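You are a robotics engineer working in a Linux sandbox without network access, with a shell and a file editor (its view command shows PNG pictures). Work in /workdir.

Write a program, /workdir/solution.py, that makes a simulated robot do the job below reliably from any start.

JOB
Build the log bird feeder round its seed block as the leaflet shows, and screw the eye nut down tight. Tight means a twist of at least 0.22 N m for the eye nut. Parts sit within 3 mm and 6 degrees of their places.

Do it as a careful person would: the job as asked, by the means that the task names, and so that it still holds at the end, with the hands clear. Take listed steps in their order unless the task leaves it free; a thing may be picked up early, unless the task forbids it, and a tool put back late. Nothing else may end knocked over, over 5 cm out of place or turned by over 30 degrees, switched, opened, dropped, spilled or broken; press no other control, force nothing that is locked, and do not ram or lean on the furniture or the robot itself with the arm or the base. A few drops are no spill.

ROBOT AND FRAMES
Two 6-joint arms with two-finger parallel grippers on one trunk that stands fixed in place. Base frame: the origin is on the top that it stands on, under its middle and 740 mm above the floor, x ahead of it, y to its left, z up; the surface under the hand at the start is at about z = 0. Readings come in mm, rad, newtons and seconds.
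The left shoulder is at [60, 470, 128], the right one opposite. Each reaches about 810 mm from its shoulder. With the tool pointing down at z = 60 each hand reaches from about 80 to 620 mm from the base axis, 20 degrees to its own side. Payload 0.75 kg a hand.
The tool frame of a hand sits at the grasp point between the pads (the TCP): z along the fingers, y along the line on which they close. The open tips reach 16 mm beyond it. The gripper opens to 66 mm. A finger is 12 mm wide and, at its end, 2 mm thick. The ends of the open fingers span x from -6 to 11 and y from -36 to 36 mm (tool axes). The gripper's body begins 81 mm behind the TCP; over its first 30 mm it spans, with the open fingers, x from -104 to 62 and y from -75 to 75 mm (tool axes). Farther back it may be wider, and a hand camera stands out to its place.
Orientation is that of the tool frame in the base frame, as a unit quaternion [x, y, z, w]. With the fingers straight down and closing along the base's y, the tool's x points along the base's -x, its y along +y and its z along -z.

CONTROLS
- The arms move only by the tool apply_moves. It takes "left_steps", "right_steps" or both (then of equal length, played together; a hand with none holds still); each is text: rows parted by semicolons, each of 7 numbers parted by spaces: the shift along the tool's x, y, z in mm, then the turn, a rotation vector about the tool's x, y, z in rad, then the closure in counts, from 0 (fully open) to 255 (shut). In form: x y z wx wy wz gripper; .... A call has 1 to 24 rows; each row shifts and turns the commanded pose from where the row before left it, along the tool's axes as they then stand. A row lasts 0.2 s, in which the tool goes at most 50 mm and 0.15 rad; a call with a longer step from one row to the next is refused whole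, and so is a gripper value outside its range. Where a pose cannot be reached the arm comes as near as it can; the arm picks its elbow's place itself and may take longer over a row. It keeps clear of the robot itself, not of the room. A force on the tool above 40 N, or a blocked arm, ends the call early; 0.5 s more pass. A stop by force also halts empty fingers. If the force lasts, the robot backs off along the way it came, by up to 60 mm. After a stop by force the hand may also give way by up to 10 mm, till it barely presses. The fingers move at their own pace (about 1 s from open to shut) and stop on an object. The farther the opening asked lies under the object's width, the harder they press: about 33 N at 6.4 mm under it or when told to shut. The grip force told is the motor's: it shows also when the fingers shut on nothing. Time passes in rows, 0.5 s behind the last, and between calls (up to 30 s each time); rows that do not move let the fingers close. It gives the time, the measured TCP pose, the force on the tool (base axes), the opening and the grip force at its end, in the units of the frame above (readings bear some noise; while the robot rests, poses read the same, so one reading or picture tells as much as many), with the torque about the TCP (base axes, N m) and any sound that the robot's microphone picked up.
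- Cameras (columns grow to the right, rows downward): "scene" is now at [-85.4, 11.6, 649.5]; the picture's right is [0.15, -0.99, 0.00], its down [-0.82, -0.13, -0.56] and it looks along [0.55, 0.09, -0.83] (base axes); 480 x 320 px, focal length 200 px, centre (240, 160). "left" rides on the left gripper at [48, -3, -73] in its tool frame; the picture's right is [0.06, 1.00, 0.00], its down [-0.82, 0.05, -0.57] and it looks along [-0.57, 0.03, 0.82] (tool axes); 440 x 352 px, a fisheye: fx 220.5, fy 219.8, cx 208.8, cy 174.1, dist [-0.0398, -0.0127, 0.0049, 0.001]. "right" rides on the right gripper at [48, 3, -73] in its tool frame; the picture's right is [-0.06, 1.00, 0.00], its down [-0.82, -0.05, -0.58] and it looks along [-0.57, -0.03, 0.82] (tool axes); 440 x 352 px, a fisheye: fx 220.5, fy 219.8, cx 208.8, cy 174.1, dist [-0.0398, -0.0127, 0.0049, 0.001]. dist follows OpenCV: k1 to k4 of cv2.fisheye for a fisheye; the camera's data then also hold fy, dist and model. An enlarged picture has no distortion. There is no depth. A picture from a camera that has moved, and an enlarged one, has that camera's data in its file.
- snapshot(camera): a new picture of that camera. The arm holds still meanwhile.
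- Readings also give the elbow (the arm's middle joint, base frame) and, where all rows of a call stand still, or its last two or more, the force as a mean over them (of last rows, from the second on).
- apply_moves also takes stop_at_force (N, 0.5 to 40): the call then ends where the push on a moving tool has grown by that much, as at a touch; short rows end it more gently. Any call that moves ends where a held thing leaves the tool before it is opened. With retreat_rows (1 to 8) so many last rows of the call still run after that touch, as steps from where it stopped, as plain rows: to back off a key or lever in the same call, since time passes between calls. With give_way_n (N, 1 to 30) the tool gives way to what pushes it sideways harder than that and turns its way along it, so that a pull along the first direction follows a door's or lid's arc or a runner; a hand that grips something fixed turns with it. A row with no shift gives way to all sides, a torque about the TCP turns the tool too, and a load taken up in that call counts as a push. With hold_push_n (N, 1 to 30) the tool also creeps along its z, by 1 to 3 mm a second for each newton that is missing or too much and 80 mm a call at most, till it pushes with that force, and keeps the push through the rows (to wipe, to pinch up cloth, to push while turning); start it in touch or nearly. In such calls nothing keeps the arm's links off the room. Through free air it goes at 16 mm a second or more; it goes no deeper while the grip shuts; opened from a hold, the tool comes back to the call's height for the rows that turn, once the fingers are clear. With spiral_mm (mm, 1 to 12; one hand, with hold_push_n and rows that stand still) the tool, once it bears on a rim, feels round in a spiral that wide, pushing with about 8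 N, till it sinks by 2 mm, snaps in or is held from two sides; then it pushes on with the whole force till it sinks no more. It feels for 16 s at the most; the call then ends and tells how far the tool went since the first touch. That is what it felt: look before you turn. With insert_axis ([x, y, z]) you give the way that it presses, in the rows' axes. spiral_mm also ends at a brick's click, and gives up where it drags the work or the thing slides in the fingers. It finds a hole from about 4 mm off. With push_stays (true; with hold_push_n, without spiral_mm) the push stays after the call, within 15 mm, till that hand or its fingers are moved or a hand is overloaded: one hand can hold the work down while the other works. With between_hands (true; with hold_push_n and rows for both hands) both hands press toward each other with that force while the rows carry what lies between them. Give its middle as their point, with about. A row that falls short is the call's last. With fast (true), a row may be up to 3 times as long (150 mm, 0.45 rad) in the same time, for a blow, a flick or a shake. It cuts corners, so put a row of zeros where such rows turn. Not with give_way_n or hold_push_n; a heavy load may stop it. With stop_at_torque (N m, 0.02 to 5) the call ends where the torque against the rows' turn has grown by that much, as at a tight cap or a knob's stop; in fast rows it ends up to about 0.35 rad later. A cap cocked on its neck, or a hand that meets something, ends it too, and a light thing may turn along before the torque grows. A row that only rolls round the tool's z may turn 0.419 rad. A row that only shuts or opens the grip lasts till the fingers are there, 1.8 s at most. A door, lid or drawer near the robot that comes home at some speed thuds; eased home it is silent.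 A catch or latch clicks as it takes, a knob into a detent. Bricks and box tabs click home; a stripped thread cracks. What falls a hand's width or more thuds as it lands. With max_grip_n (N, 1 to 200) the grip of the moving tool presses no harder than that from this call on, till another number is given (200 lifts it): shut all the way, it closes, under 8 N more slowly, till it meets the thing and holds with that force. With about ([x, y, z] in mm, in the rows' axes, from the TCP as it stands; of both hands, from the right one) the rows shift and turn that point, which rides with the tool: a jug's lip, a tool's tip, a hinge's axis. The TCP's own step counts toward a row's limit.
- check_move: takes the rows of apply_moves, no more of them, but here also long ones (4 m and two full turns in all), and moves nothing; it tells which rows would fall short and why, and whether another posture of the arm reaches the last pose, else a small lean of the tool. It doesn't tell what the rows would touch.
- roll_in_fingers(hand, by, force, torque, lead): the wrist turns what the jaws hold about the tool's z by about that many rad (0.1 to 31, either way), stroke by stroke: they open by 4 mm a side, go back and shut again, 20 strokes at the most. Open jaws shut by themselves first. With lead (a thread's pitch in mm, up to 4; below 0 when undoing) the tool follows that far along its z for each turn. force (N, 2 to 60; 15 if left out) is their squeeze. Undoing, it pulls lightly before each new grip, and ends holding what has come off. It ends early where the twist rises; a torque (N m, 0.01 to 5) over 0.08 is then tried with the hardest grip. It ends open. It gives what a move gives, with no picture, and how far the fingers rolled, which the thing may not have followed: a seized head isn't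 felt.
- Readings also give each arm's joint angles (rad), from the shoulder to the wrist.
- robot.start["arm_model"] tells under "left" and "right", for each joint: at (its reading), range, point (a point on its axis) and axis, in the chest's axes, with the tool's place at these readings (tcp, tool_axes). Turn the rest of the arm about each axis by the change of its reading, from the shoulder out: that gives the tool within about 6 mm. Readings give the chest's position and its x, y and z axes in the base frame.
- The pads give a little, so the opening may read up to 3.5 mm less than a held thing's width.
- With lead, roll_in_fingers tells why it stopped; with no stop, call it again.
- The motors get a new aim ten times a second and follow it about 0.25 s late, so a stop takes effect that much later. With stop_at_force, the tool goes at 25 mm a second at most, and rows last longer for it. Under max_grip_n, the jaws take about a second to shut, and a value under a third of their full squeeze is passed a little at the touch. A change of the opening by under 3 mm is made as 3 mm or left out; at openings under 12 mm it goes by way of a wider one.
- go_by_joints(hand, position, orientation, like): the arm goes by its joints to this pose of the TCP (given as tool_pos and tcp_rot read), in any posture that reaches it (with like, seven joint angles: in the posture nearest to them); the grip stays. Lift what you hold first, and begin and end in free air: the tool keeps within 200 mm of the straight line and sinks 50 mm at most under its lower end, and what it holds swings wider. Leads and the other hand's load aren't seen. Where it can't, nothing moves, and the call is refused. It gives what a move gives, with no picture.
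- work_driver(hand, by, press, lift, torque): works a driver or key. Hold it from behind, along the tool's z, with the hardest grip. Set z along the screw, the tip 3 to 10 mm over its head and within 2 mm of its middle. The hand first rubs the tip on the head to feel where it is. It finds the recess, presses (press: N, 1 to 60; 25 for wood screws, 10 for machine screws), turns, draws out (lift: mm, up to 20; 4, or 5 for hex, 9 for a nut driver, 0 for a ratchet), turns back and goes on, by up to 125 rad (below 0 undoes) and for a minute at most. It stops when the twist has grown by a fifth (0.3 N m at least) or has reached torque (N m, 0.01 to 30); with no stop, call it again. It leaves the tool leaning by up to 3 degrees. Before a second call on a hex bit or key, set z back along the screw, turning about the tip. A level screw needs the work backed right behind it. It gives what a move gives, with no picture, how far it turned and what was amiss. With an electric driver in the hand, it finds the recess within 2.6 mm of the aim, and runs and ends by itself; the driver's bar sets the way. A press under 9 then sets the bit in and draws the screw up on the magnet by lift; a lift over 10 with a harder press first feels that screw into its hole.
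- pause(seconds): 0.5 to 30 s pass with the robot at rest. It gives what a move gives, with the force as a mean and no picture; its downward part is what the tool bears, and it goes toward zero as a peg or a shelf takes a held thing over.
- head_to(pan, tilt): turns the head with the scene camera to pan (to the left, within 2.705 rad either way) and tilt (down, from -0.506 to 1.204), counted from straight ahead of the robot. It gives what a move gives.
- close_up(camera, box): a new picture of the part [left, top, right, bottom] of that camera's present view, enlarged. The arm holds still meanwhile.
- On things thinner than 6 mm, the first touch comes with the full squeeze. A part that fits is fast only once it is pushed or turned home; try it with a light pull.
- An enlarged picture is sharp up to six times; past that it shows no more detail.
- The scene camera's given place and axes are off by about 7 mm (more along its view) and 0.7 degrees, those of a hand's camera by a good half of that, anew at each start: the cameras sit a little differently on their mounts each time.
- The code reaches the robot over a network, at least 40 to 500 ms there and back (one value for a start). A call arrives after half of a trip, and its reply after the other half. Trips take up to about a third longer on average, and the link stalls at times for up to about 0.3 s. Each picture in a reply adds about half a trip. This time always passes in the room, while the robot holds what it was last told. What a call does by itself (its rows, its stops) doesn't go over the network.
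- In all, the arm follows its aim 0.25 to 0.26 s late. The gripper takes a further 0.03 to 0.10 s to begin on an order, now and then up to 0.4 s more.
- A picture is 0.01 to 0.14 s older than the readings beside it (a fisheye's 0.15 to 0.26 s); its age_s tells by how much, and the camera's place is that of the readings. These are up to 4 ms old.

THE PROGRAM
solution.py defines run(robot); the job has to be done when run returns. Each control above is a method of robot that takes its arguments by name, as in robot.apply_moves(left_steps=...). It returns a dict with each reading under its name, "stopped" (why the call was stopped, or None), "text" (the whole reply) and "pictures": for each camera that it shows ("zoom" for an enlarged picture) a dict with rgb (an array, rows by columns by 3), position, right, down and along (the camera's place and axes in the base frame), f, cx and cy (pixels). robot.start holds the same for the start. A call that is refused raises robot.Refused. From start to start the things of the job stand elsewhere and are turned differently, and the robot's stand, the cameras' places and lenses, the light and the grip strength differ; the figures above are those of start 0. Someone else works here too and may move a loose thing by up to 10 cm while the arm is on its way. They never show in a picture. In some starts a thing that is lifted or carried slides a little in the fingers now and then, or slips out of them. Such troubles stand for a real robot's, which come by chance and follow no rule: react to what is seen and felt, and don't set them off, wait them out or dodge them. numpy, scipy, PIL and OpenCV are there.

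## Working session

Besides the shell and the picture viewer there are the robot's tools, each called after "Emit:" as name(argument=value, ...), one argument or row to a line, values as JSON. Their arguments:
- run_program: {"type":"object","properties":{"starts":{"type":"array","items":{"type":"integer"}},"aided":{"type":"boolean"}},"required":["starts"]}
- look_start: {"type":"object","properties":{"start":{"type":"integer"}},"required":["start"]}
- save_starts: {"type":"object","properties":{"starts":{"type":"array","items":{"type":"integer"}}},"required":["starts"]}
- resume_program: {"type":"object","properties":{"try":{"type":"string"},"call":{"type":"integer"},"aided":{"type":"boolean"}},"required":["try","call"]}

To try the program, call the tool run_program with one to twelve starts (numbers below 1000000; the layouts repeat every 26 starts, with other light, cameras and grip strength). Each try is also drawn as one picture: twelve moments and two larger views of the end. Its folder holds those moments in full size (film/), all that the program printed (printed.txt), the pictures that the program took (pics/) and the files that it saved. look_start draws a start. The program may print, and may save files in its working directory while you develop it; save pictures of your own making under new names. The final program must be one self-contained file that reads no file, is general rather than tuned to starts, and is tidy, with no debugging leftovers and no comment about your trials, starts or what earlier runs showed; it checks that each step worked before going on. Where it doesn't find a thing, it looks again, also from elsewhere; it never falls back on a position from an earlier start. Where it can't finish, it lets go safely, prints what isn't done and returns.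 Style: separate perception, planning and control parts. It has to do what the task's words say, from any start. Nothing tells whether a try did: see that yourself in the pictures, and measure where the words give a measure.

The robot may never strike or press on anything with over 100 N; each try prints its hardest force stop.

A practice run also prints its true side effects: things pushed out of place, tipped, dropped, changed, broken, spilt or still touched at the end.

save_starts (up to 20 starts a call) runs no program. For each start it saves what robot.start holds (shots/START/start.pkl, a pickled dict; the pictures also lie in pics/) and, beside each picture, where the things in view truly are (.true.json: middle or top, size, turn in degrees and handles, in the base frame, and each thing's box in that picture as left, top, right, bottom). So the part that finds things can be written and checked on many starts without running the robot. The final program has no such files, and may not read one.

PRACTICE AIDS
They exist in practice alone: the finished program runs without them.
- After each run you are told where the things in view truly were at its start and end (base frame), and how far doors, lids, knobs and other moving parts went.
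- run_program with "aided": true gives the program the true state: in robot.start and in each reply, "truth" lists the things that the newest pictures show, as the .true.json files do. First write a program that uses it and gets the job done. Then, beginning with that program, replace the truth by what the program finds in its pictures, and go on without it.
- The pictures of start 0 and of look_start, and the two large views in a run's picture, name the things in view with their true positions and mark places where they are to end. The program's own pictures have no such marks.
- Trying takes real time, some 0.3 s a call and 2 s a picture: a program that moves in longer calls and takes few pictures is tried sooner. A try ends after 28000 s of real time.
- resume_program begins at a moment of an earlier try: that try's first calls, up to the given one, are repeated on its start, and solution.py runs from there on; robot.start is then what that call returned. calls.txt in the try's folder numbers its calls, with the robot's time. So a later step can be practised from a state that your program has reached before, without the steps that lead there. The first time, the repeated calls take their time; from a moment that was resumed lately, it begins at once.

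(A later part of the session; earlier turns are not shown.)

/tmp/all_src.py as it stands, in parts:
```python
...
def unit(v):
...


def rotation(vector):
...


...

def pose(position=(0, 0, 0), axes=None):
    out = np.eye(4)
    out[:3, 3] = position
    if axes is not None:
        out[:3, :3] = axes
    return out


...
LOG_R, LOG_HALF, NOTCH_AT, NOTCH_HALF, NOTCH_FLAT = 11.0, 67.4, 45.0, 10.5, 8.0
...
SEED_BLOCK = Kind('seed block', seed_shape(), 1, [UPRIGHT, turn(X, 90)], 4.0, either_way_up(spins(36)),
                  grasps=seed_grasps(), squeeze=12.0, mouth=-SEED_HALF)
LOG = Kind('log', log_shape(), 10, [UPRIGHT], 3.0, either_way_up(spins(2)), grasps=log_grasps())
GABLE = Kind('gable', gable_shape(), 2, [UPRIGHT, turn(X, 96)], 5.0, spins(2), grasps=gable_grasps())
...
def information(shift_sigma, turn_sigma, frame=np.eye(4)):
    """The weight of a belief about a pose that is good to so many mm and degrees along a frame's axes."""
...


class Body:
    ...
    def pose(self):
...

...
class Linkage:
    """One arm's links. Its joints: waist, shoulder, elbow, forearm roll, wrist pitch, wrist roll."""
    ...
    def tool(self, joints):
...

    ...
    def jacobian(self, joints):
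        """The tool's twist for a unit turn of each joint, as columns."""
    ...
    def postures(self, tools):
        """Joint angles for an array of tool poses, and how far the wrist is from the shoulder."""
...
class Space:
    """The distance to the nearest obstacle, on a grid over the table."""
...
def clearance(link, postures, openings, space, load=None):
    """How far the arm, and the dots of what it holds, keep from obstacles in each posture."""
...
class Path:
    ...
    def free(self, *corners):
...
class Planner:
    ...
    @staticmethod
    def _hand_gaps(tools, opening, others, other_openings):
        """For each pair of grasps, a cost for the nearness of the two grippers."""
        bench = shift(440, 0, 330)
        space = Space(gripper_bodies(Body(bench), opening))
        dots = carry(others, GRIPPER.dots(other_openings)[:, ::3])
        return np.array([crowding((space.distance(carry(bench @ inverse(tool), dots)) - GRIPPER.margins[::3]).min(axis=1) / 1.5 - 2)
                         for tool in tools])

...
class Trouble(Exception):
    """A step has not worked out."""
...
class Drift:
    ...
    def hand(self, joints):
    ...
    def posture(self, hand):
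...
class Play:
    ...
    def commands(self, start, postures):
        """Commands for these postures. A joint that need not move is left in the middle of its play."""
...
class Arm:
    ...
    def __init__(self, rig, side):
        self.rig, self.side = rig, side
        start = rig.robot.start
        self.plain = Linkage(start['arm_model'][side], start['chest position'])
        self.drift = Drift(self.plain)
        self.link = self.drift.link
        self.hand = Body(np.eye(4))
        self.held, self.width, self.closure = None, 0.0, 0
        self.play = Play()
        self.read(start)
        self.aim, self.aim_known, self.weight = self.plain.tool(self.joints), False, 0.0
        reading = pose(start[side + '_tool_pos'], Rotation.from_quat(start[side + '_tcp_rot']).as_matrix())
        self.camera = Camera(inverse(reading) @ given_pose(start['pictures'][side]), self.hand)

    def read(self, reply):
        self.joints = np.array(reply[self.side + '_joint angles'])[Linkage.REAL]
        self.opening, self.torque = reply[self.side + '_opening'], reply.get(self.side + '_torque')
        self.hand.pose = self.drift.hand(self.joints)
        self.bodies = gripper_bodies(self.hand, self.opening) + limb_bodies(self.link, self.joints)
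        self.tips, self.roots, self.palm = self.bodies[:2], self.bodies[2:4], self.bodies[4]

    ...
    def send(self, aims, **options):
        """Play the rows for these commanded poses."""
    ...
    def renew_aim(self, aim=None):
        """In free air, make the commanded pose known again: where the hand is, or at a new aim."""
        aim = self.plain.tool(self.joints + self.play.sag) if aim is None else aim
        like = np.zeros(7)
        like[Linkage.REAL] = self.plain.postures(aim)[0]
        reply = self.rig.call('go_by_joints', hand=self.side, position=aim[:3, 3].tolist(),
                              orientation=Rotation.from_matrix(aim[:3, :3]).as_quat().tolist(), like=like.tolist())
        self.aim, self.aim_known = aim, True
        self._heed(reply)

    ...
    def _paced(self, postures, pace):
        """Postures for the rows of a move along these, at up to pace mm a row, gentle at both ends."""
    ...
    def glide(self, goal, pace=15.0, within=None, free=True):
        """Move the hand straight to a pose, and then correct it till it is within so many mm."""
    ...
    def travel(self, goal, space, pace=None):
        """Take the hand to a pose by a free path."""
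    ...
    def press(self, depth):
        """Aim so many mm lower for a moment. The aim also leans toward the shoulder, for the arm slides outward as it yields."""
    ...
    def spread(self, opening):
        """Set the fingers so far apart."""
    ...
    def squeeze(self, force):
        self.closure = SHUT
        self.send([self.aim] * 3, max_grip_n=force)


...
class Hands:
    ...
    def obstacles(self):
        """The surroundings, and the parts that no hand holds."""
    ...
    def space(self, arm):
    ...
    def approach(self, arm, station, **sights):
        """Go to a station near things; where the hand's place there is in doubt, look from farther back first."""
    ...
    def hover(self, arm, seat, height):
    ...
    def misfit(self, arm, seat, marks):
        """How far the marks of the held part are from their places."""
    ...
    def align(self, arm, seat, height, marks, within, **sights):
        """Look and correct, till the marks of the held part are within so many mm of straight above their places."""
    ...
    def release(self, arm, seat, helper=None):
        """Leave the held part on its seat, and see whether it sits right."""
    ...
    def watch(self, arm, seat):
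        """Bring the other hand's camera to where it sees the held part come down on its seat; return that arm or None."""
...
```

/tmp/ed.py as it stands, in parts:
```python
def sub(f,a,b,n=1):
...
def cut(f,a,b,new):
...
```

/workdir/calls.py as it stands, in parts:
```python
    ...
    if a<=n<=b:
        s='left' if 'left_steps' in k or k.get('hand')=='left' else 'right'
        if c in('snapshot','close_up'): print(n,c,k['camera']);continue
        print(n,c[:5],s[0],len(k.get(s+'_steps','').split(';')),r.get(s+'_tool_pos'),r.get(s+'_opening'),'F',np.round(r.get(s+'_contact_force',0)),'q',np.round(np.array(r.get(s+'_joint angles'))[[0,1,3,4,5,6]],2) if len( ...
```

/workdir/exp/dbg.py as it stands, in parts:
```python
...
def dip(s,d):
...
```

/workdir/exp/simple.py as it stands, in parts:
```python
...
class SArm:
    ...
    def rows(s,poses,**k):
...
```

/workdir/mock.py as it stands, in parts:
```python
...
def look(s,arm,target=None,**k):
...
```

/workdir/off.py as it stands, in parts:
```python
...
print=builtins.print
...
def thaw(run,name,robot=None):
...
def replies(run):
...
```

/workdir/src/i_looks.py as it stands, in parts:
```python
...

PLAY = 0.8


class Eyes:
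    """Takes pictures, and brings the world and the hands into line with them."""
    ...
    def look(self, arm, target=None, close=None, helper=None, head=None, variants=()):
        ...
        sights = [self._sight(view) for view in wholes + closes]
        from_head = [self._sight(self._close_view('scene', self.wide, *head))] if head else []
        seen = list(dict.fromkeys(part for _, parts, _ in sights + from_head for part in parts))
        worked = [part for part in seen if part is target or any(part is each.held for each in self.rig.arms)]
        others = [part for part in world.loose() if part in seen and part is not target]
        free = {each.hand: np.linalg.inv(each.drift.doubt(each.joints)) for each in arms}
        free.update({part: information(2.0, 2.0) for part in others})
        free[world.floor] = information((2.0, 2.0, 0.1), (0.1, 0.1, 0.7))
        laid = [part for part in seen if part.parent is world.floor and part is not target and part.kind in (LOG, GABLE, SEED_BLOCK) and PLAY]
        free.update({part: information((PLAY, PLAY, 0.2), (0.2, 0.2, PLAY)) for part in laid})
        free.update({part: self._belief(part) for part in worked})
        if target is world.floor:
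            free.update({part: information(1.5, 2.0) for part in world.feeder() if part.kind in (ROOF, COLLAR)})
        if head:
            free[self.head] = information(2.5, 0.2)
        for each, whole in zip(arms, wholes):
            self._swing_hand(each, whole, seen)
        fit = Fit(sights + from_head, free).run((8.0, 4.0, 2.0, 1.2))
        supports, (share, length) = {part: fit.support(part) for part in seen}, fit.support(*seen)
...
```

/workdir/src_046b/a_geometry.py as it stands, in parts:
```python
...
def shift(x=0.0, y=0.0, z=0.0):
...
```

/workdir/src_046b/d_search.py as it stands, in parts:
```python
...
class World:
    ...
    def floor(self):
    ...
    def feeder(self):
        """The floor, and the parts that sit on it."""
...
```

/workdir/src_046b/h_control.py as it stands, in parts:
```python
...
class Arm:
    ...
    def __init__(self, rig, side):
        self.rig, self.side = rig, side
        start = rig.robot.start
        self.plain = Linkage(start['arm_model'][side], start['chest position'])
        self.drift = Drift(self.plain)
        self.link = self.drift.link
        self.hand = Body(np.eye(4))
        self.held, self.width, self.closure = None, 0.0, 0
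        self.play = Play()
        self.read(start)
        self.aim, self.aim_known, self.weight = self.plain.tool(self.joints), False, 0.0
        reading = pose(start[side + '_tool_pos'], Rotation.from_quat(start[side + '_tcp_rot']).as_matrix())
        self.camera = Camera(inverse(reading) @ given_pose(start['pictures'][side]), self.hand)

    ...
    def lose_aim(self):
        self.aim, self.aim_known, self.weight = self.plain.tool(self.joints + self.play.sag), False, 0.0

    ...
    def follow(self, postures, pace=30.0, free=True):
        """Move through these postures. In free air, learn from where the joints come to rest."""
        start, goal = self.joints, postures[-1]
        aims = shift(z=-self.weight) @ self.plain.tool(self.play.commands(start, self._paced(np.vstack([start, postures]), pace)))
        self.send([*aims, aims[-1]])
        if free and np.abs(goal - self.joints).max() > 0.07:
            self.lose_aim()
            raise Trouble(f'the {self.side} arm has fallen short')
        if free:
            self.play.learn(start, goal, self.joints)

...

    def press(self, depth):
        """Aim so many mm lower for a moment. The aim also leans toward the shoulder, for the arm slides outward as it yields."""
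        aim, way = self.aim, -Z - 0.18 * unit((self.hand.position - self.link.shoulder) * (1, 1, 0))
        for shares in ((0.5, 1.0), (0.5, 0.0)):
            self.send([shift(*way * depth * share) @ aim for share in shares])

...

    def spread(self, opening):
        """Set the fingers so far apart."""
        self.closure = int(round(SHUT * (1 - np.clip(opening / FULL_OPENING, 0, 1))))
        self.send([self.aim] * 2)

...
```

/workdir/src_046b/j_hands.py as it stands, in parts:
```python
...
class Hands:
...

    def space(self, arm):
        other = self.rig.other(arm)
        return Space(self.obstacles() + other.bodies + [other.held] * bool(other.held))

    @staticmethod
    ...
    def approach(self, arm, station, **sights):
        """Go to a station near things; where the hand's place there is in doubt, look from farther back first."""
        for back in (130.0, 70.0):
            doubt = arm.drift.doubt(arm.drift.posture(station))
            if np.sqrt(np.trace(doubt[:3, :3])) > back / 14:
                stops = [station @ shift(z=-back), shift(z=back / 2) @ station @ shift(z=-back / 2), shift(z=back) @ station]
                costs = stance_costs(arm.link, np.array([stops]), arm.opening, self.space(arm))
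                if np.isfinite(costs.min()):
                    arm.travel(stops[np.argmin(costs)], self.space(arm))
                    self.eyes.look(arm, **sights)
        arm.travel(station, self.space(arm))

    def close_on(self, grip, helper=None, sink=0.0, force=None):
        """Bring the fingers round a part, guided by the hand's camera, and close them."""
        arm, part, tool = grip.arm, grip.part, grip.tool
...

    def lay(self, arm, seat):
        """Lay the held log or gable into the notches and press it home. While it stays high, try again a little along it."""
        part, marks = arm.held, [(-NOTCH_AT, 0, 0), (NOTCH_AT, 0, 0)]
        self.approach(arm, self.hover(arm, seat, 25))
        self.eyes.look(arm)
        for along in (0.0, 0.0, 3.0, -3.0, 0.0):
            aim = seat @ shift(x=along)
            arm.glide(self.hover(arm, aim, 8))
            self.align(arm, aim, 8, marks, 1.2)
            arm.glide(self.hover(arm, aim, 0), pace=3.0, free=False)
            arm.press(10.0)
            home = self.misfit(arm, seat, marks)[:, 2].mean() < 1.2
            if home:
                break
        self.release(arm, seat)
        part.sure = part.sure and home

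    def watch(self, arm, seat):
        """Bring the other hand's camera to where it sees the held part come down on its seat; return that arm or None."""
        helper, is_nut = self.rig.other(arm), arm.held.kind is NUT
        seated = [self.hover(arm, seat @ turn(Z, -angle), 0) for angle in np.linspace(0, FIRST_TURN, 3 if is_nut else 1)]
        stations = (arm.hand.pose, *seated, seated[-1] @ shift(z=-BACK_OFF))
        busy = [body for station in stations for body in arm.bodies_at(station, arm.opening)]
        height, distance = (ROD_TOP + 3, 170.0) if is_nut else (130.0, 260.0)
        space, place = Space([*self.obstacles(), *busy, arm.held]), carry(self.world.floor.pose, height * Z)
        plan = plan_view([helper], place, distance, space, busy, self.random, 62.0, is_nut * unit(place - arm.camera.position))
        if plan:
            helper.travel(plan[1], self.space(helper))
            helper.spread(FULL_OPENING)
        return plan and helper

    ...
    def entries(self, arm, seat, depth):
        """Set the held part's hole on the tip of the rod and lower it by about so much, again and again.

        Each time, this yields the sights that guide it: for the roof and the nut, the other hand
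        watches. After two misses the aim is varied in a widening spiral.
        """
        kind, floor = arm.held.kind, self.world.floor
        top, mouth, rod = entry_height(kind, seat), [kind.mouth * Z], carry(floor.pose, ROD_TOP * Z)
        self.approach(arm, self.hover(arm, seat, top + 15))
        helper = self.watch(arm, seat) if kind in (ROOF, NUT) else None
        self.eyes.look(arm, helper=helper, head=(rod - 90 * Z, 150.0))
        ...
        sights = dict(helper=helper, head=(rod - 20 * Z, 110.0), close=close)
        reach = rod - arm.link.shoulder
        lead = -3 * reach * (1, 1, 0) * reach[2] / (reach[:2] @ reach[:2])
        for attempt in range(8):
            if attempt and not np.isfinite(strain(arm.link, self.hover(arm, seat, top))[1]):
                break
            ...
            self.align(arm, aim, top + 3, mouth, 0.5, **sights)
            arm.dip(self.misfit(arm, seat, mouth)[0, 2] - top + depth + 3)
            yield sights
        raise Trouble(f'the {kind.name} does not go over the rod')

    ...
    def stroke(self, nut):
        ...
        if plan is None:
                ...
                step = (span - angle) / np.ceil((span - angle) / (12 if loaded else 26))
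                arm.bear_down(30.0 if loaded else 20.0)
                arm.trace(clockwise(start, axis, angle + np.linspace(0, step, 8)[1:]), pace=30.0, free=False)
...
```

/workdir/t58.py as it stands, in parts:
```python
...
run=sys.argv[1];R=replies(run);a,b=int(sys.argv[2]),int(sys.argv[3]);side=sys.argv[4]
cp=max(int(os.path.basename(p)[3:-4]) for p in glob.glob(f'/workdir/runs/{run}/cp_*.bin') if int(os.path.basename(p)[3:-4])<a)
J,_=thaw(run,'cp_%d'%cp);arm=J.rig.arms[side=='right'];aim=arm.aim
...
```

```bash
cd /workdir && cat src/f_kinematics.py | sed -n 1,76p; cat off.py | head -60
```

```text
# ======================================================================================
# Planning: the arm
# ======================================================================================

def about(axis, angles):
    """Rotation matrices about base axis 0, 1 or 2, for an array of angles."""
    a, b = (axis + 1) % 3, (axis + 2) % 3
    out = np.zeros((*np.shape(angles), 3, 3))
    out[..., axis, axis] = 1
    out[..., a, a] = out[..., b, b] = np.cos(angles)
    out[..., b, a] = np.sin(angles)
    out[..., a, b] = -np.sin(angles)
    return out


class Linkage:
    """One arm's links. Its joints: waist, shoulder, elbow, forearm roll, wrist pitch, wrist roll."""

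    REAL = [0, 1, 3, 4, 5, 6]
    UPPER = np.array([60.0, 0.0, 300.0])
    FOREARM = 300.0
    HAND = 199.7

    def __init__(self, model, chest):
        self.shoulder, self.lean, self.zero = np.add(model['point'][1], chest), np.eye(3), np.zeros(6)
        self.mirror = np.sign(model['axis'][0][2])
        self.signs = np.array([self.mirror, 1, 1, self.mirror, 1, self.mirror])
        self.low, self.high = np.array(model['range'])[self.REAL].T

    def frames(self, joints):
        """Elbow, wrist, tool pose and joint axes, for an array of postures."""
        q = (joints + self.zero) * self.signs
        waist = self.lean @ about(2, q[..., 0])
        upper = waist @ about(1, q[..., 1])
        fore = upper @ about(1, q[..., 2]) @ about(2, q[..., 3])
        hand = fore @ about(1, q[..., 4]) @ about(2, q[..., 5])
        elbow = self.shoulder + upper @ self.UPPER
        wrist = elbow + fore[..., 2] * self.FOREARM
        tool = np.zeros((*q.shape[:-1], 4, 4))
        tool[..., :3, :3], tool[..., :3, 3], tool[..., 3, 3] = hand, wrist + hand[..., 2] * self.HAND, 1
        axes = np.stack([waist[..., 2], waist[..., 1], waist[..., 1], fore[..., 2], fore[..., 1], hand[..., 2]], axis=-2)
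        return elbow, wrist, tool, axes * self.signs[:, None]

    def tool(self, joints):
        return self.frames(joints)[2]

    def limbs(self, joints):
        """Dots along the upper arm, which is cranked before the elbow, and along the forearm."""
        elbow, wrist, _, axes = self.frames(joints)
        span, (crank, _, length) = elbow - self.shoulder, self.UPPER
        upper = (length * span - crank * np.cross(axes[..., 1, :], span)) * length / (self.UPPER @ self.UPPER)
        shares = np.linspace(0, 1, 9)[:, None]
        return self.shoulder + shares[4:] * upper[:, None], wrist[:, None] + shares * (elbow - wrist)[:, None]

    def jacobian(self, joints):
        """The tool's twist for a unit turn of each joint, as columns."""
        elbow, wrist, tool, axes = self.frames(joints)
        pivots = np.array([self.shoulder, self.shoulder, elbow, wrist, wrist, wrist])
        return np.vstack([np.cross(axes, tool[:3, 3] - pivots).T, axes.T])

    def postures(self, tools):
        """Joint angles for an array of tool poses, and how far the wrist is from the shoulder."""
        wrist = (tools[..., :3, 3] - tools[..., :3, 2] * self.HAND - self.shoulder) @ self.lean
        stretch = np.linalg.norm(wrist, axis=-1)
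        upper, crank = np.linalg.norm(self.UPPER), np.arctan2(self.UPPER[0], self.UPPER[2])
        bend = np.arccos(np.clip((stretch ** 2 - upper ** 2 - self.FOREARM ** 2) / (2 * upper * self.FOREARM), -1, 1))
        waist = np.arctan2(wrist[..., 1], wrist[..., 0])
        shoulder = (np.arctan2(np.hypot(wrist[..., 0], wrist[..., 1]), wrist[..., 2]) - crank
                    - np.arctan2(self.FOREARM * np.sin(bend), upper + self.FOREARM * np.cos(bend)))
        elbow = bend + crank
        rest = np.swapaxes(self.lean @ about(2, waist) @ about(1, shoulder + elbow), -1, -2) @ tools[..., :3, :3]
        joints = [waist, shoulder, elbow, np.arctan2(rest[..., 1, 2], rest[..., 0, 2]),
                  np.arccos(np.clip(rest[..., 2, 2], -1, 1)), np.arctan2(rest[..., 2, 1], -rest[..., 2, 0])]
        return np.stack(joints, axis=-1) * self.signs - self.zero, stretch


"""offline loader with the debug layer: from off import *"""
import glob,os,json,sys
_src=''.join(open(f).read() for f in sorted(glob.glob('/workdir/'+os.environ.get('SRC','src')+'/*.py')))+'\n'+open('/workdir/exp/dbg.py').read()
open('/tmp/all_src.py','w').write(_src)
os.makedirs('/tmp/off',exist_ok=True);os.chdir('/tmp/off')
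exec(compile(_src,'/tmp/all_src.py','exec'))
import builtins
print=builtins.print
def log(*a):
    if not QUIET: builtins.print(*a)
QUIET=os.environ.get("QUIET")
class NoRobot:
    class Refused(Exception): pass
def thaw(run,name,robot=None):
    return restore(robot or NoRobot(),open(f'/workdir/runs/{run}/{name}.bin','rb').read())
def grid(ims,cols,out='/workdir/m.png'):
    h=max(i.shape[0] for i in ims);w=max(i.shape[1] for i in ims)
    M=np.zeros((h*((len(ims)+cols-1)//cols),w*cols,3),np.uint8)
    for k,i in enumerate(ims): M[k//cols*h:k//cols*h+i.shape[0],k%cols*w:k%cols*w+i.shape[1]]=i
    cv2.imwrite(out,M)
def load_pic(path):
    d=json.load(open(path.replace('.png','.json')))
    d={k:(np.array(v) if isinstance(v,list) else v) for k,v in d.items()}
    d['rgb']=cv2.imread(path)[:,:,::-1].copy()
    return d
def replies(run):
    f=open(f'/workdir/runs/{run}/replies.pkl','rb');out={}
    while True:
        try: n,c,k,r=pickle.load(f)
        except EOFError: return out
        out[n]=(c,k,r)
class Replay(NoRobot):
    """serves the recorded replies after call n"""
    def __init__(s,run,n=0):
        s.run,s.n,s.R=run,n,replies(run)
        pics=sorted((int(os.path.basename(p).split('_')[0]),p) for p in glob.glob(f'/workdir/runs/{run}/pics/*.png'))
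        calls=[n for n,(c,k,r) in s.R.items() if c in('snapshot','close_up')]
        s.P=dict(zip(calls,[p for n,p in pics if n]))
    def __getattr__(s,name):
        if name.startswith('_'): raise AttributeError(name)
        def f(**k):
            s.n+=1;c,kk,r=s.R[s.n];assert c==name,(s.n,c,name)
            r=dict(r);r['pictures']={p.split('_')[-1][:-4]:load_pic(p) for p in [s.P.get(s.n)] if p}
            return r
        return f
def replay(run,name):
    rb=Replay(run);J,extra=thaw(run,name,rb);rb.n=DBG['calls'];return J,extra
```

```bash
cd /workdir && cat > t73.py <<'EOF'
"""joint stiffness: torque change over change of (command - reading)"""
import os;os.environ['QUIET']='1'
from off import *
for run in sys.argv[1:]:
  R=replies(run);cps=sorted(int(os.path.basename(p)[3:-4]) for p in glob.glob(f'/workdir/runs/{run}/cp_*.bin'))
  J,_=thaw(run,'cp_%d'%cps[0])
  for arm in J.rig.arms:
    side=arm.side;aim=arm.aim;rows=[];ok=True
    for n in range(cps[0]+1,max(R)+1):
        c,k,r=R[n]
        if c=='go_by_joints' and k['hand']==side: aim=pose(k['position'],Rotation.from_quat(k['orientation']).as_matrix());ok=True
        if side+'_steps' not in k: continue
        for row in k[side+'_steps'].split(';'):
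            v=np.array(row.split(),float);aim=aim@pose(v[:3],rotation(v[3:6]))
        if r['stopped']: ok=False
        q=np.array(r[side+'_joint angles'])[Linkage.REAL];Jm=arm.plain.jacobian(q).copy();Jm[:3]/=1000
        if ok: rows.append((q,arm.plain.postures(aim)[0]-q,Jm.T@np.r_[r[side+'_contact_force'],r[side+'_torque']]))
    q,e,t=(np.array(x) for x in zip(*rows));m=np.abs(np.diff(q,axis=0)).max(1)<0.1
    de,dt=np.diff(e,axis=0)[m],np.diff(t,axis=0)[m]
    print(run,side,m.sum(),'K',np.round((dt*dt).sum(0)/-(de*dt).sum(0)),'corr',np.round([np.corrcoef(de[:,j],dt[:,j])[0,1]*10 for j in range(6)],1),'tau sd',np.round(t.std(0),2).tolist())
EOF
python3 t73.py 046_start143 046_start140 046_start129 045_start120
```

```text
046_start143 left 285 K [-75932.    322.    496.    176.  -4387.     34.] corr [-0.  -5.7 -7.2 -4.8  1.2 -3.2] tau sd [1.59, 2.69, 2.95, 0.56, 2.42, 0.07]
046_start143 right 223 K [173111.    393.    462.    196. -12316.    -86.] corr [-0.  -5.3 -7.1 -3.4  0.4  1.7] tau sd [1.67, 2.58, 2.95, 0.37, 2.46, 0.07]
046_start140 left 273 K [  2305.    288.    485.    184. 142375.     95.] corr [-1.8 -7.2 -8.  -5.1  0.  -1.1] tau sd [1.11, 2.94, 3.07, 0.61, 1.91, 0.07]
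046_start140 right 250 K [-25737.    384.    487.    505.  -8023.   -114.] corr [ 0.3 -4.5 -8.1 -1.6  0.9  1.2] tau sd [1.67, 2.65, 3.36, 0.46, 2.66, 0.06]
046_start129 left 295 K [ 2108.   355.   504.   182. -2216.   302.] corr [-2.7 -5.7 -7.6 -5.5  2.3 -0.4] tau sd [1.29, 2.85, 3.28, 0.53, 2.26, 0.06]
046_start129 right 294 K [-10571.    387.    556.    216.  22135.  63633.] corr [ 0.7 -4.7 -7.1 -4.1 -0.4  0.1] tau sd [1.56, 2.72, 3.49, 0.46, 2.73, 0.06]
045_start120 left 254 K [ 3875.   288.   454.   148. -3724.    28.] corr [-1.8 -7.2 -7.1 -5.8  1.1 -3.3] tau sd [1.28, 2.83, 2.77, 0.55, 1.97, 0.07]
045_start120 right 234 K [ -2477.    355.    464.    202. -16204.   -121.] corr [ 3.4 -4.8 -7.8 -4.2  0.1  0.9] tau sd [1.52, 2.59, 3.2, 0.41, 2.57, 0.05]
```

```bash
cd /workdir && cat > t74.py <<'EOF'
import os;os.environ['QUIET']='1'
from off import *
np.set_printoptions(precision=2)
run=sys.argv[1];R=replies(run);cps=sorted(int(os.path.basename(p)[3:-4]) for p in glob.glob(f'/workdir/runs/{run}/cp_*.bin'))
J,_=thaw(run,'cp_%d'%cps[0]);K=np.array([43,265,227,10.5,37,10.4]);ns=[n for n in R if R[n][1].get('max_grip_n')==200]
for n in ns[:8]:
    c,k,r=R[n];side='left' if 'left_steps' in k else 'right';arm=J.rig.arms[side=='right']
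    m=n+1
    while R[m][2][side+'_opening']<12:
        r=R[m][2];q=np.array(r[side+'_joint angles'])[Linkage.REAL];Jm=arm.plain.jacobian(q).copy();Jm[:3]/=1000
        C=Jm@np.diag(1/K)@Jm.T;out=unit((arm.plain.tool(q)[:3,3]-arm.plain.shoulder)*(1,1,0));B=np.array([out,np.cross(Z,out),Z])
        d=C[:,2]*-8;F=np.linalg.solve(C[:3,:3],[0,0,-0.02])
        if (m-n)%2==0: print(side[0],m,'pos',np.round(r[side+'_tool_pos']),'d for 8N',B@d[:3]*1000,'rot',d[3:]*57.3,'F for 20mm',B@F)
        m+=1
EOF
python3 t74.py 046_start125
```

```text
l 893 pos [438.  18. 233.] d for 8N [ -5.     2.47 -22.48] rot [ 3.83  0.92 -0.78] F for 20mm [ 8.2  -0.37 -8.98]
l 895 pos [439.  18. 232.] d for 8N [ -4.92   8.35 -24.5 ] rot [ 4.91 -0.67 -0.66] F for 20mm [ 5.77 -0.87 -7.99]
r 912 pos [446.  11. 241.] d for 8N [ -4.32  -4.22 -25.82] rot [-4.66 -0.35  1.08] F for 20mm [ 6.5   0.51 -7.37]
r 914 pos [444.  10. 229.] d for 8N [ -4.79   3.6  -24.26] rot [-1.22  4.08 -0.91] F for 20mm [ 7.4  -0.45 -8.13]
r 916 pos [442.  11. 226.] d for 8N [ -4.02  11.56 -27.68] rot [ 0.14  5.71 -0.16] F for 20mm [ 3.94 -0.94 -6.74]
l 932 pos [434.  16. 234.] d for 8N [ -5.2   -6.9  -26.69] rot [-0.16  5.38  1.13] F for 20mm [ 6.32  0.8  -7.43]
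l 934 pos [439.  17. 232.] d for 8N [ -4.94   0.46 -22.97] rot [ 3.58  1.43 -0.84] F for 20mm [ 9.54 -0.19 -9.02]
l 936 pos [440.  18. 230.] d for 8N [ -5.21   7.14 -25.49] rot [ 5.02 -0.8  -0.98] F for 20mm [ 6.42 -0.8  -7.81]
r 954 pos [448.  10. 239.] d for 8N [ -4.34  -3.46 -25.42] rot [-4.5  -0.11  1.11] F for 20mm [ 6.88  0.45 -7.53]
r 956 pos [446.   9. 228.] d for 8N [ -4.84   4.08 -24.49] rot [-1.05  4.23 -0.93] F for 20mm [ 7.27 -0.5  -8.06]
r 958 pos [445.  11. 224.] d for 8N [ -3.83  12.03 -27.93] rot [ 0.22  5.78 -0.05] F for 20mm [ 3.67 -0.95 -6.64]
l 973 pos [438.  14. 234.] d for 8N [ -4.96  -7.68 -25.36] rot [0.15 5.07 0.83] F for 20mm [ 5.99  0.82 -7.73]
l 975 pos [442.  14. 232.] d for 8N [ -4.97   1.58 -22.53] rot [ 3.58  1.38 -0.61] F for 20mm [ 8.44 -0.25 -8.98]
l 977 pos [442.  16. 230.] d for 8N [ -4.87   8.36 -24.46] rot [ 4.88 -0.62 -0.62] F for 20mm [ 5.72 -0.86 -7.97]
r 992 pos [450.  10. 238.] d for 8N [ -4.38  -3.45 -25.39] rot [-4.49 -0.08  1.11] F for 20mm [ 6.95  0.45 -7.56]
r 994 pos [448.   9. 226.] d for 8N [ -4.86   4.25 -24.64] rot [-0.99  4.28 -0.94] F for 20mm [ 7.23 -0.51 -8.01]
r 996 pos [446.   9. 223.] d for 8N [ -3.91  12.02 -27.84] rot [ 0.24  5.77 -0.07] F for 20mm [ 3.74 -0.96 -6.69]
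l 1011 pos [439.  14. 234.] d for 8N [ -5.01  -6.79 -24.99] rot [0.28 4.9  0.91] F for 20mm [ 6.38  0.76 -7.89]
l 1013 pos [441.  16. 232.] d for 8N [ -4.99   1.9  -22.56] rot [ 3.7   1.17 -0.71] F for 20mm [ 8.41 -0.3  -8.98]
l 1015 pos [442.  15. 230.] d for 8N [ -4.85   8.9  -24.94] rot [ 5.01 -0.77 -0.6 ] F for 20mm [ 5.5  -0.89 -7.8 ]
r 1030 pos [450.   9. 238.] d for 8N [ -4.35  -2.84 -25.05] rot [-4.34  0.17  1.09] F for 20mm [ 7.18  0.4  -7.68]
r 1032 pos [450.  11. 227.] d for 8N [ -4.85   4.81 -24.94] rot [-0.86  4.42 -0.91] F for 20mm [ 6.96 -0.54 -7.87]
r 1034 pos [448.  12. 224.] d for 8N [ -3.42  12.7  -28.46] rot [0.31 5.9  0.13] F for 20mm [ 3.2  -0.97 -6.44]
```

```bash
cd /workdir && cat /tmp/ed.py; cat > /tmp/e1.py <<'EOF'
exec(open('/tmp/ed.py').read())
sub('h_control',"self.aim, self.aim_known, self.weight = self.plain.tool(self.joints), False, 0.0","self.aim, self.aim_known, self.push = self.plain.tool(self.joints), False, np.zeros(3)")
sub('h_control',"self.aim, self.aim_known, self.weight = self.plain.tool(self.joints + self.play.sag), False, 0.0","self.aim, self.aim_known, self.push = self.plain.tool(self.joints + self.play.sag), False, np.zeros(3)")
sub('h_control',"""        aims = shift(z=-self.weight) @ self.plain.tool(self.play.commands(start, self._paced(np.vstack([start, postures]), pace)))
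""","""        commands = self.play.commands(start, self._paced(np.vstack([start, postures]), pace))
        aims = shift(*self.push) @ self.plain.tool(commands)
""")
cut('h_control',"    def press(self, depth):","    def spread(self, opening):",'''    def swerve(self, place):
        """How far a place that rides on the hand goes sideways for each mm of a dip."""
        twist = self.link.jacobian(self.joints)[:, 1]
        way = twist[:3] + np.cross(twist[3:], place - self.hand.position)
        return way * (1, 1, 0) / -way[2]

    def bear_down(self, depth):
        """Aim so many mm below the hand's way from now on: each mm presses with about a third of a newton.

        The aim also leans toward the shoulder, for the arm pushes outward as it yields.
        """
        push = -depth * (Z + 0.2 * unit((self.hand.position - self.link.shoulder) * (1, 1, 0)))
        change, self.push = push - self.push, push
        if change[2]:
            self.send([shift(*change * share) @ self.aim for share in (0.5, 1.0)])

''')
sub('j_hands',"""    def space(self, arm):
        other = self.rig.other(arm)
        return Space(self.obstacles() + other.bodies + [other.held] * bool(other.held))
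""",'''    def space(self, arm, but=None):
        """The room that all things, but perhaps one, leave to an arm."""
        other = self.rig.other(arm)
        return Space([body for body in (*self.obstacles(), *other.bodies, other.held) if body not in (None, but)])

    def need_room(self, arm, goal, opening, but=None):
        """Make sure that there is still room for a hand at its goal, which a look may have changed."""
        if clearance(arm.link, arm.drift.posture(goal)[None], opening, self.space(arm, but))[0] < -2:
            raise Trouble(f'there is no room for the {arm.side} hand')
''')
sub('j_hands',"""            arm.travel(station, self.space(arm))
        arm.glide(part.pose @ tool @ shift(z=-14), within=2.0)
""","""            arm.travel(station, self.space(arm))
        self.need_room(arm, part.pose @ tool, arm.opening, part)
        arm.glide(part.pose @ tool @ shift(z=-14), within=2.0)
""")
cut('j_hands',"    def lay(self, arm, seat):","    def watch(self, arm, seat):",'''    def sink(self, arm, seat, marks, beyond):
        """Dip the held part so many mm beyond its seat; tell how high over it the part has stayed."""
        arm.dip(self.misfit(arm, seat, marks)[:, 2].mean() + beyond)
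        return self.misfit(arm, seat, marks)[:, 2].mean()

    def lay(self, arm, seat):
        """Lay the held log or gable into the notches. While it stays high, try again, also a little along it."""
        part, marks = arm.held, [(-NOTCH_AT, 0, 0), (NOTCH_AT, 0, 0)]
        self.approach(arm, self.hover(arm, seat, 25))
        self.eyes.look(arm)
        self.need_room(arm, self.hover(arm, seat, 0), arm.width + 7)
        lead = shift(*-6 * arm.swerve((self.world.floor.pose @ seat)[:3, 3]) @ self.world.floor.pose[:3, :3])
        for along in (0.0, 0.0, 3.0, -3.0, 0.0):
            aim = lead @ seat @ shift(x=along)
            arm.glide(self.hover(arm, aim, 8))
            self.align(arm, aim, 8, marks, 1.0)
            home = self.sink(arm, seat, marks, 2.0) < 0.8 or self.sink(arm, seat, marks, 6.0) < 1.5
            if home:
                break
        self.release(arm, seat)
        part.sure = part.sure and home

''')
sub('j_hands',"""        reach = rod - arm.link.shoulder
        lead = -3 * reach * (1, 1, 0) * reach[2] / (reach[:2] @ reach[:2])
""","""        self.need_room(arm, self.hover(arm, seat, kind.drop), arm.width + 7)
        lead = -3 * arm.swerve(rod)
""")
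sub('j_hands',"arm.bear_down(30.0 if loaded else 20.0)","arm.bear_down(34.0 if loaded else 22.0)")
sub('j_hands',"""            arm.dip(self.misfit(arm, seat, mouth)[0, 2] - top + depth + 3)
""","""            self.sink(arm, seat, mouth, depth + 3 - top)
""")
sub('i_looks',"""

PLAY = 0.8
""","")
sub('i_looks',"""        laid = [part for part in seen if part.parent is world.floor and part is not target and part.kind in (LOG, GABLE, SEED_BLOCK) and PLAY]
        free.update({part: information((PLAY, PLAY, 0.2), (0.2, 0.2, PLAY)) for part in laid})
""","""        laid = [part for part in world.feeder() if part in seen and part is not target and part.kind in (SEED_BLOCK, LOG, GABLE)]
        free.update({part: information((0.8, 0.8, 0.2), (0.2, 0.2, 0.8)) for part in laid})
""")
EOF
python3 /tmp/e1.py; grep -n "weight\b\|\.press(" src/*.py mock.py exp/dbg.py | head; grep -n "def feeder" -A4 src/d_search.py; grep -n "def shift" -A4 src/a_geometry.py
```

```text
def sub(f,a,b,n=1):
    p='/workdir/src/'+f if not f.startswith('/') else f;s=open(p).read();assert s.count(a)>=1,(f,a);assert n!=1 or s.count(a)==1,(f,a,s.count(a));open(p,'w').write(s.replace(a,b))
def cut(f,a,b,new):
    p='/workdir/src/'+f if not f.startswith('/') else f;s=open(p).read();i=s.index(a);j=s.index(b,i);open(p,'w').write(s[:i]+new+s[j:])
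src/c_vision.py:44:    """The weight of a belief about a pose that is good to so many mm and degrees along a frame's axes."""
src/c_vision.py:267:        """For each sample, how far off the best nearby edge of the picture is, and its weight."""
src/c_vision.py:311:        for k, (body, weight) in enumerate(self.free.items()):
src/c_vision.py:314:            normal[part, part] += weight
src/c_vision.py:315:            gradient[part] += weight @ offset(believed, body.pose)
src/c_vision.py:324:            weight = merit * trace.span / 4 / (self.EDGE_NOISE * max(1, slack / 2)) ** 2
src/c_vision.py:325:            normal += jacobian.T @ (jacobian * weight[:, None])
src/c_vision.py:326:            gradient += jacobian.T @ (weight * error)
src/d_search.py:146:        weight = np.maximum(np.sum(toward * (shape.skin_normals[few] @ np.swapaxes(poses[:, :3, :3], 1, 2)), axis=-1), 0)
src/d_search.py:150:        return np.sum(self.gains[cell, shape.skin_materials[few]] * weight * seen, axis=1) / (weight.sum(axis=1) + 1e-9)
279:    def feeder(self):
280-        """The floor, and the parts that sit on it."""
281-        return [self.floor] + [part for part in self.parts if part.parent is self.floor]
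282-
283-    def on_seat(self, kind, seat):
47:def shift(x=0.0, y=0.0, z=0.0):
48-    return pose((x, y, z))
49-
50-
51-def turn(axis, degrees):Traceback (most recent call last):
  File "/tmp/e1.py", line 2, in <module>
    sub('h_control',"self.aim, self.aim_known, self.weight = self.plain.tool(self.joints), False, 0.0","self.aim, self.aim_known, self.push = self.plain.tool(self.joints), False, np.zeros(3)")
    ~~~^^^^^^^^^^^^^^^^^^^^^^^^^^^^^^^^^^^^^^^^^^^^^^^^^^^^^^^^^^^^^^^^^^^^^^^^^^^^^^^^^^^^^^^^^^^^^^^^^^^^^^^^^^^^^^^^^^^^^^^^^^^^^^^^^^^^^^^^^^^^^^^^^^^^^^^^^^^^^^^^^^^^^^^^^^^^^^^^^^^^^^^^^
  File "<string>", line 2, in sub
FileNotFoundError: [Errno 2] No such file or directory: '/workdir/src/h_control'
```

```bash
cd /workdir && sed -i -E "s/^(sub|cut)\('([a-z_]+)',/\1('\2.py',/" /tmp/e1.py && python3 /tmp/e1.py; grep -n "\.weight\b\|\.press(\|PLAY" src/*.py mock.py exp/dbg.py | head; sed -n 1,14p src/i_looks.py; cat mock.py | head -70
```

```text
src/d_search.py:73:    CELL, SIDE, PLAY = 1.6, 32, 7
src/d_search.py:85:        half = self.SIDE // 2 + self.PLAY
src/d_search.py:90:        poses[:, :2, 3] += (np.column_stack(np.unravel_index(sums.argmax(axis=1), windows.shape[:2])) - self.PLAY) * self.CELL
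# ======================================================================================
# Perception: looking through the robot's cameras
# ======================================================================================

# The share of a part's outline that shows, how far off its seat it is (1: just too far), and its pose on the floor.
Finding = collections.namedtuple('Finding', 'share askew local')


class Eyes:
    """Takes pictures, and brings the world and the hands into line with them."""

    BARS = (0.72, 0.66, 0.6, 0.52)

    def __init__(self, rig, world):
"""dry run of planning+control on true layouts with a perfect arm and no vision: mock.py LAYOUTS"""
import dev,traceback
from dev import *
from layouts import layout
class Robot:
    class Refused(Exception): pass
    def __init__(s,n):
        s.start=pickle.load(open(f'/workdir/shots/{n}/start.pkl','rb'))
        s.link={h:Linkage(s.start['arm_model'][h],s.start['chest position']) for h in('left','right')}
        s.q={h:np.array(s.start[h+'_joint angles'])[Linkage.REAL] for h in s.link};s.op={h:66. for h in s.link}
        s.aim={h:s.link[h].tool(s.q[h]) for h in s.link};s.rows=0;s.calls=0
    def reply(s):
        r={'stopped':None};s.calls+=1
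        for h in s.link:
            q=np.zeros(7);q[Linkage.REAL]=s.q[h];r[h+'_joint angles']=q;r[h+'_opening']=s.op[h];r[h+'_torque']=[0,0,0.4+(s.strokes>3)]
        return r
    strokes=0
    def go_by_joints(s,hand,position,orientation,like):
        s.aim[hand]=pose(position,Rotation.from_quat(orientation).as_matrix());s.q[hand]=s.link[hand].postures(s.aim[hand])[0];return s.reply()
    def apply_moves(s,max_grip_n=None,**k):
        (key,rows),=k.items();h=key.split('_')[0]
        for row in rows.split(';'):
            v=np.array(row.split(),float);s.aim[h]=s.aim[h]@pose(v[:3],rotation(v[3:6]));s.rows+=1
        s.q[h]=s.link[h].postures(s.aim[h])[0]
        s.op[h]=66*(1-v[6]/255) if v[6]<255 else s.width[h]-1.5
        return s.reply()
dev.Play.commands=lambda s,start,p:p
dev.Play.learn=lambda *a:None
dev.Play.sag=np.zeros(6)
def look(s,arm,target=None,**k):
    arm.drift.covariance*=0.01;arm.drift.misses=0;return 1.0
Eyes.look=look;Eyes.survey=lambda s:setattr(s.world,'stale',False)
_close=Hands.close_on
def close_on(s,grip,*a,**k): s.rig.robot.width[grip.arm.side]=grip.width;return _close(s,grip,*a,**k)
Hands.close_on=close_on
def explore(s,arm,kind,place):
    for p in s.world.loose(kind):
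        if np.linalg.norm(p.middle-place)<30: p.sure=True
Eyes.explore=explore
_dip=Arm.dip
Arm.dip=lambda s,d:_dip(s,d if d>-13.9 or d<-14.1 else 0)
NOTE=[]
def note(cls,name,f):
    old=getattr(cls,name)
    def new(s,*a,**k):
        r=old(s,*a,**k);NOTE.append(f(r,s,*a));return r
    setattr(cls,name,new)
note(Hands,'hand_over',lambda r,s,a,p,g:'H'+g.arm.held.kind.name[:3])
note(Hands,'put_down',lambda *a:'PUT')
note(Hands,'watch',lambda r,s,*a:'watch(%s)'%(r and '%s slant %.0f az %.0f d %.0f'%(r.side[0],np.degrees(np.arccos(unit(r.camera.position-carry(s.world.floor.pose,130*Z))[2])),heading(r.camera.position-s.world.floor.position),np.linalg.norm(r.camera.position-carry(s.world.floor.pose,130*Z)))))
note(Hands,'view',lambda r,s,place,d,part=None:'v%s%.1f'%(part and part.kind.name[:1],np.linalg.norm(r.camera.position-place)/d) if r else 'NOVIEW')
_stroke=Hands.stroke
def stroke(s,nut): s.rig.robot.strokes+=1;_stroke(s,nut);return s.rig.robot.strokes>4
Hands.stroke=stroke
def make(n):
    rb=Robot(n);rb.width={};J=Job(rb);w=J.world;w.parts=layout(n)
    w.table=Body(np.eye(4),Backdrop([Solid(block((100,-596,-2),(695,628,0)),MAT)],step=40.));w.room=surroundings(w.table)
    tray=w.of(PARTS_TRAY)[0]
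    if w.lacks(COLLAR): w.parts.append(Part(COLLAR,tray.pose@shift(88,-60,TRAY_TOP)))
    if w.lacks(NUT): w.parts.append(Part(NUT,tray.pose@shift(88,20,TRAY_TOP)@turn(Z,n*50)@NUT.rests[1]))
    for p in w.of(LOG,GABLE,ROOF): p.sure=p.pose[2,2]>0.9 and p.position[2]>RAIL_TOP+5
    for arm in J.rig.arms: arm.renew_aim(J.hands.rest_pose(arm))
    return J
if __name__=='__main__':
  for n in map(int,sys.argv[1:]):
    t=time.time();J=make(n);NOTE.clear();dev.print=lambda x:NOTE.append('OK' if 'is built' in x else 'FAIL' if 'Not done' in x else '['+x[9:32]+'@%d]'%J.stage())
    try: J.work();J.finish()
    except Exception: traceback.print_exc()
    G=[(k,len(list(g))) for k,g in itertools.groupby(x for x in NOTE if not x.startswith(('v','watch(l','watch(r')))]
    print(n,' '.join(k+('*%d'%c)*(c>1) for k,c in G)[:150],'| cpu %.0f'%(time.time()-t),flush=True)
```

```bash
cd /workdir && awk '/^CP 7[0-9][0-9]/{p=1} /^CP 8[0-9][0-9]/{p=0} p' runs/046_start125/log.txt | cut -c1-210 | head -50; python3 calls.py 046_start125 746 750 q;  python3 calls.py 046_start125 777 781 q
```

```text
CP 735 stage 1 try 1 t 1147 real 1773
explore eye nut [604.  347.7  32.5] left [555.4 386.   95.7 -39.5 -44.6 179.6]
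  L130 c738 l share 0.80/946 hand [-0.1 -0.1 -0.4  0.1  0.   0.1] fl [ 0.3 -0.5 -0.2]  
  L131 c741 l share 0.69/2034 0.67/862 hand [ 0.  -0.1 -0.1  0.   0.   0. ] tgt [-0.4 -0.1  0.6 -0.5  0.1  0.4] fl [ 0.1 -0.1 -0.1] T none  BEST [-0.   0.   0.1  0.  -0.   0. ] 0.67
  -> [(array([603.8, 346.9,  11.4,  90. ,   0.1,   0.2]), np.True_)]
take eye nut cost 1.1 left [603.8 346.9  11.4  90.    0.1   0.2] [603.9 353.6  38.7 -89.8 -50.1 179.7] w 7.0
  L132 c745 l share 0.65/1524 0.64/573 hand [-0.6  0.5 -0.6  0.  -0.1  0.1] tgt [ -0.1  -4.5   0.  -19.5  -0.2  -0.1] fl [ 0.   0.6 -0.1] Terr [3.2 1.3 1.1] yaw -1 tilt 20/0 
  L133 c748 l share 0.57/2495 0.50/662 hand [ 0.4 -0.3  0.3 -0.1  0.   0. ] tgt [  0.1  -2.7   2.4 -14.5  -0.6  -3.5] fl [-0.4 -0.3 -0.1] T none 
  !! 749 apply_moves stopped in row 4 (left hand): the force on the tool passed its limit at 42 N (the readings are from after the stop); the commanded pose is now the measured one | stops so far: 1, the hardes
PRINT c749 Trouble: the left arm was stopped: stopped in row 4 (left hand): the force on the tool passed its limit at 42 N (the readings are from after the stop); the commanded pose is now the measured one
CP 749 stage 1 try 2 t 1169 real 1803
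survey c 753
rack[515,-264,0,0,0,0] | loor[447,13,1,2,0,0] | flet[306,-40,0,3,0,0] | tray[516,287,0,0,0,0] |  nut?[604,340,14,86,34,-1]
explore eye nut [604.2 351.7  31.5] left [ 582.1  367.6  101.7  139.9   13.7 -179.3]
  L134 c762 l share 0.84/515 hand [ 0.2 -0.1 -0.   0.  -0.  -0. ] fl [ 0.  -0.2 -0. ]  
  L135 c765 l share 0.73/1707 0.61/937 hand [ 0.2 -0.  -0.1 -0.   0.  -0. ] tgt [-0.4  0.5  0.9  0.  -0.3  1. ] fl [ 0. -0.  0.] Terr [ 1.9 -0.2  2.7] yaw -0 tilt 0/0  BEST [-0.   0.   0.1 -0.  -0.   0. ] 0.61
  -> [(array([603.3, 347.1,  12. ,  89.9,   0.2,  -0.1]), np.True_)]
take eye nut cost 1.8 left [603.3 347.1  12.   89.9   0.2  -0.1] [ 603.3  361.6   45.8  -90.2  -50.2 -179.9] w 7.0
  L136 c770 l share 0.65/1527 0.62/571 hand [-0.5  0.8 -0.2  0.1 -0.2  0.1] tgt [ 0.5 -2.3 -0.5 -9.5 -0.1  0.1] fl [ 0.1  0.2 -0.1] Terr [1.8 0.9 2. ] yaw -0 tilt 10/0 
  L137 c773 l share 0.62/2046 0.62/775 hand [-0.2 -0.3 -0.3  0.  -0.   0. ] tgt [-0.   2.2  0.3  8.1 -0.1 -0. ] fl [-0.3  0.1 -0. ] Terr [1.8 0.  2.6] yaw -0 tilt 2/0 
  L138 c776 l share 0.63/1728 0.58/691 hand [ 0.3  0.2  0.1 -0.  -0.1  0. ] tgt [  0.1  -4.5  -0.2 -17.6  -0.   -0.2] fl [ 0.2  0.2 -0.1] Terr [1.4 1.9 1.3] yaw -0 tilt 19/0 
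  !! 780 apply_moves stopped in row 6 (left hand): the force on the tool passed its limit at 44 N (the readings are from after the stop); the commanded pose is now the measured one | stops so far: 2, the hardes
PRINT c780 Trouble: the left arm was stopped: stopped in row 6 (left hand): the force on the tool passed its limit at 44 N (the readings are from after the stop); the commanded pose is now the measured one
CP 780 stage 1 try 3 t 1209 real 1858
survey c 784
rack[515,-264,0,0,0,0] | loor[447,13,1,2,0,0] | flet[306,-40,0,3,0,0] | tray[516,287,0,0,0,0] |  nut?[604,342,12,90,19,0]
explore eye nut [603.8 349.5  31.9] left [ 596.1  370.8  101.7   99.1   14.4 -178.8]
  L139 c793 l share 0.53/1317 hand [-0.3  0.  -0.2 -0.   0.2  0.1] fl [-0.5 -0.2  0.2]  
  L140 c796 l share 0.61/2419 0.60/837 hand [ 0.1 -0.1 -0.1  0.   0.  -0. ] tgt [ 0.  -0.3  0.4 -2.3 -0.7 -0.2] fl [-0.3 -0.2  0.1] T none  BEST [-0.   0.   0.1 -0.1 -0.   0. ] 0.60
  -> [(array([603.7, 346.9,  11.9, -90. ,  -0.8,   0.2]), np.True_)]
take eye nut cost 2.5 left [603.7 346.9  11.9 -90.   -0.8   0.2] [ 603.6  353.9   39.1  -90.2  -50.8 -179.7] w 7.0
  L141 c801 l share 0.73/1586 0.68/623 hand [-0.1  0.6 -0.1 -0.  -0.2  0.2] tgt [ 0.1  0.1  0.2 -0.3 -0.  -0.2] fl [ 0.1  0.5 -0.1] Terr [ 4.6 -1.1  2.6] yaw -1 tilt 1/0 
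  L142 c804 l share 0.73/1578 0.69/568 hand [ 0.1  0.1 -0.1  0.  -0.1  0. ] tgt [ -0.1  -3.7  -0.5 -16.8   0.1  -0.1] fl [ 0.3  0.  -0.1] Terr [4.  1.5 1.1] yaw -1 tilt 18/0 
  L143 c807 l share 0.60/2448 0.56/796 hand [ 0.1  0.3  0.2  0.  -0.   0. ] tgt [ 0.1  4.6  1.2 15.7  0.3 -0.3] fl [ 0.2 -0.5 -0.1] T none 
  grip left 3.4 30.8
watch [ 478.5 -121.6  291.6    9.3    3.7 -141.1]
  L144 c822 l share 0.66/5814 0.71/293 hand [ 0.  -0.6 -0.4  0.1  0.2 -0. ] held [ 0.3 -0.1  0.7 -0.  -3.8 -0.8] fl [0.2 1.  0.3] T none 
  L145 c827 l share 0.76/5852 0.72/396 0.76/879 hand [ 0.4 -0.  -0.4 -0.  -0.   0.1] held [ 0.2 -0.4 -0.4 -0.7 -0.8  0.7] tgt [-0.  -0.5 -0.   0.   0.  -0.6] fl [-0.  -0.5 -0.6] Terr [-0.  -0.  -0.1] yaw 0 tilt
  L146 c831 l share 0.78/5815 0.74/396 0.77/851 hand [-0.   0.   0.3  0.  -0.   0. ] held [ 0.2 -0.1 -0.2  0.2  0.1  0.1] tgt [-0.   0.3 -0.   0.   0.   0.1] fl [-0.   0.3  0.1] Terr [-0.  -0.  -0.1] yaw 0 tilt
  sighted [('roof', array([ -0.1,   0.7, 187.9,  90.9,  -0.1,   0. ])), ('collar', array([ -0.2,  -1.5, 188.4,   0. ,   0.1,   0.3]))]
  L147 c837 l share 0.75/6841 0.77/1114 hand [ 0.1 -0.1  0.2  0.1  0.1  0.1] held [-0.1 -0.   0.1  0.1 -0.2  0. ] fl [ 0.1  0.1 -0.1] T none 
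    misfit align [[2.0, 3.0, 1.3]]
  L148 c849 l share 0.77/6724 0.79/1110 hand [-0.2 -0.1 -0.5  0.   0.1 -0. ] held [-0.3  0.1  0.3 -0.1  0.1 -0. ] fl [-0.  -0.1 -0. ] T none 
    misfit align [[-0.4, -0.5, 2.6]]
  L149 c864 l share 0.76/6729 0.80/1106 hand [ 0.1 -0.1  0.3 -0.  -0.1  0. ] held [-0.  -0.1 -0.2  0.1 -0.   0. ] fl [-0.1 -0.1  0. ] T none 
    misfit align [[0.2, -0.6, 5.8]]
  L150 c874 l share 0.76/6752 0.80/1113 hand [-0. -0.  0. -0.  0.  0.] held [ 0.  -0.1  0.   0.1 -0.   0. ] fl [ 0.1 -0.1 -0. ] T none 
    misfit align [[-0.0, -0.2, 3.8]]
    misfit entries [[-0.3, 0.1, 3.8]]
    dip 8.8 moved [ 0.4 -0.9 -6.1]
746 apply l 6 [601.9, 397.3, 60.1] 18.0 F [-13.  -2.  20.] q [-0.21  0.93  1.06  1.14  1.57  1.23]  
747 snapshot left
748 close_up left
749 apply l 6 [606.4, 402.0, 71.8] 18.0 F [18.  4.  2.] q [-0.22  0.97  0.99  1.2   1.64  1.3 ] stopped in row 4 (left hand): the force on the tool passed its limit a 
750 apply l 7 [605.9, 420.9, 72.3] 18.0 F [-19.  -6.   3.] q [-0.25  0.99  0.96  1.19  1.67  1.3 ]  
777 apply l 6 [598.9, 407.4, 59.5] 18.6 F [-11.  -2.  14.] q [-0.22  0.94  1.06  1.13  1.59  1.2 ]  
778 apply l 6 [604.1, 406.9, 58.5] 18.6 F [11. 10. 28.] q [-0.22  0.92  1.08  1.14  1.55  1.19]  
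779 apply l 6 [603.8, 406.8, 58.2] 18.6 F [-10.   7.  36.] q [-0.22  0.92  1.08  1.14  1.55  1.19]  
780 apply l 6 [603.7, 406.8, 59.0] 18.6 F [-5. -2.  2.] q [-0.22  0.92  1.08  1.14  1.55  1.19] stopped in row 6 (left hand): the force on the tool passed its limit a 
781 apply l 7 [603.8, 430.6, 66.6] 18.6 F [-8. -4.  1.] q [-0.26  0.92  1.06  1.13  1.58  1.2 ]  
```

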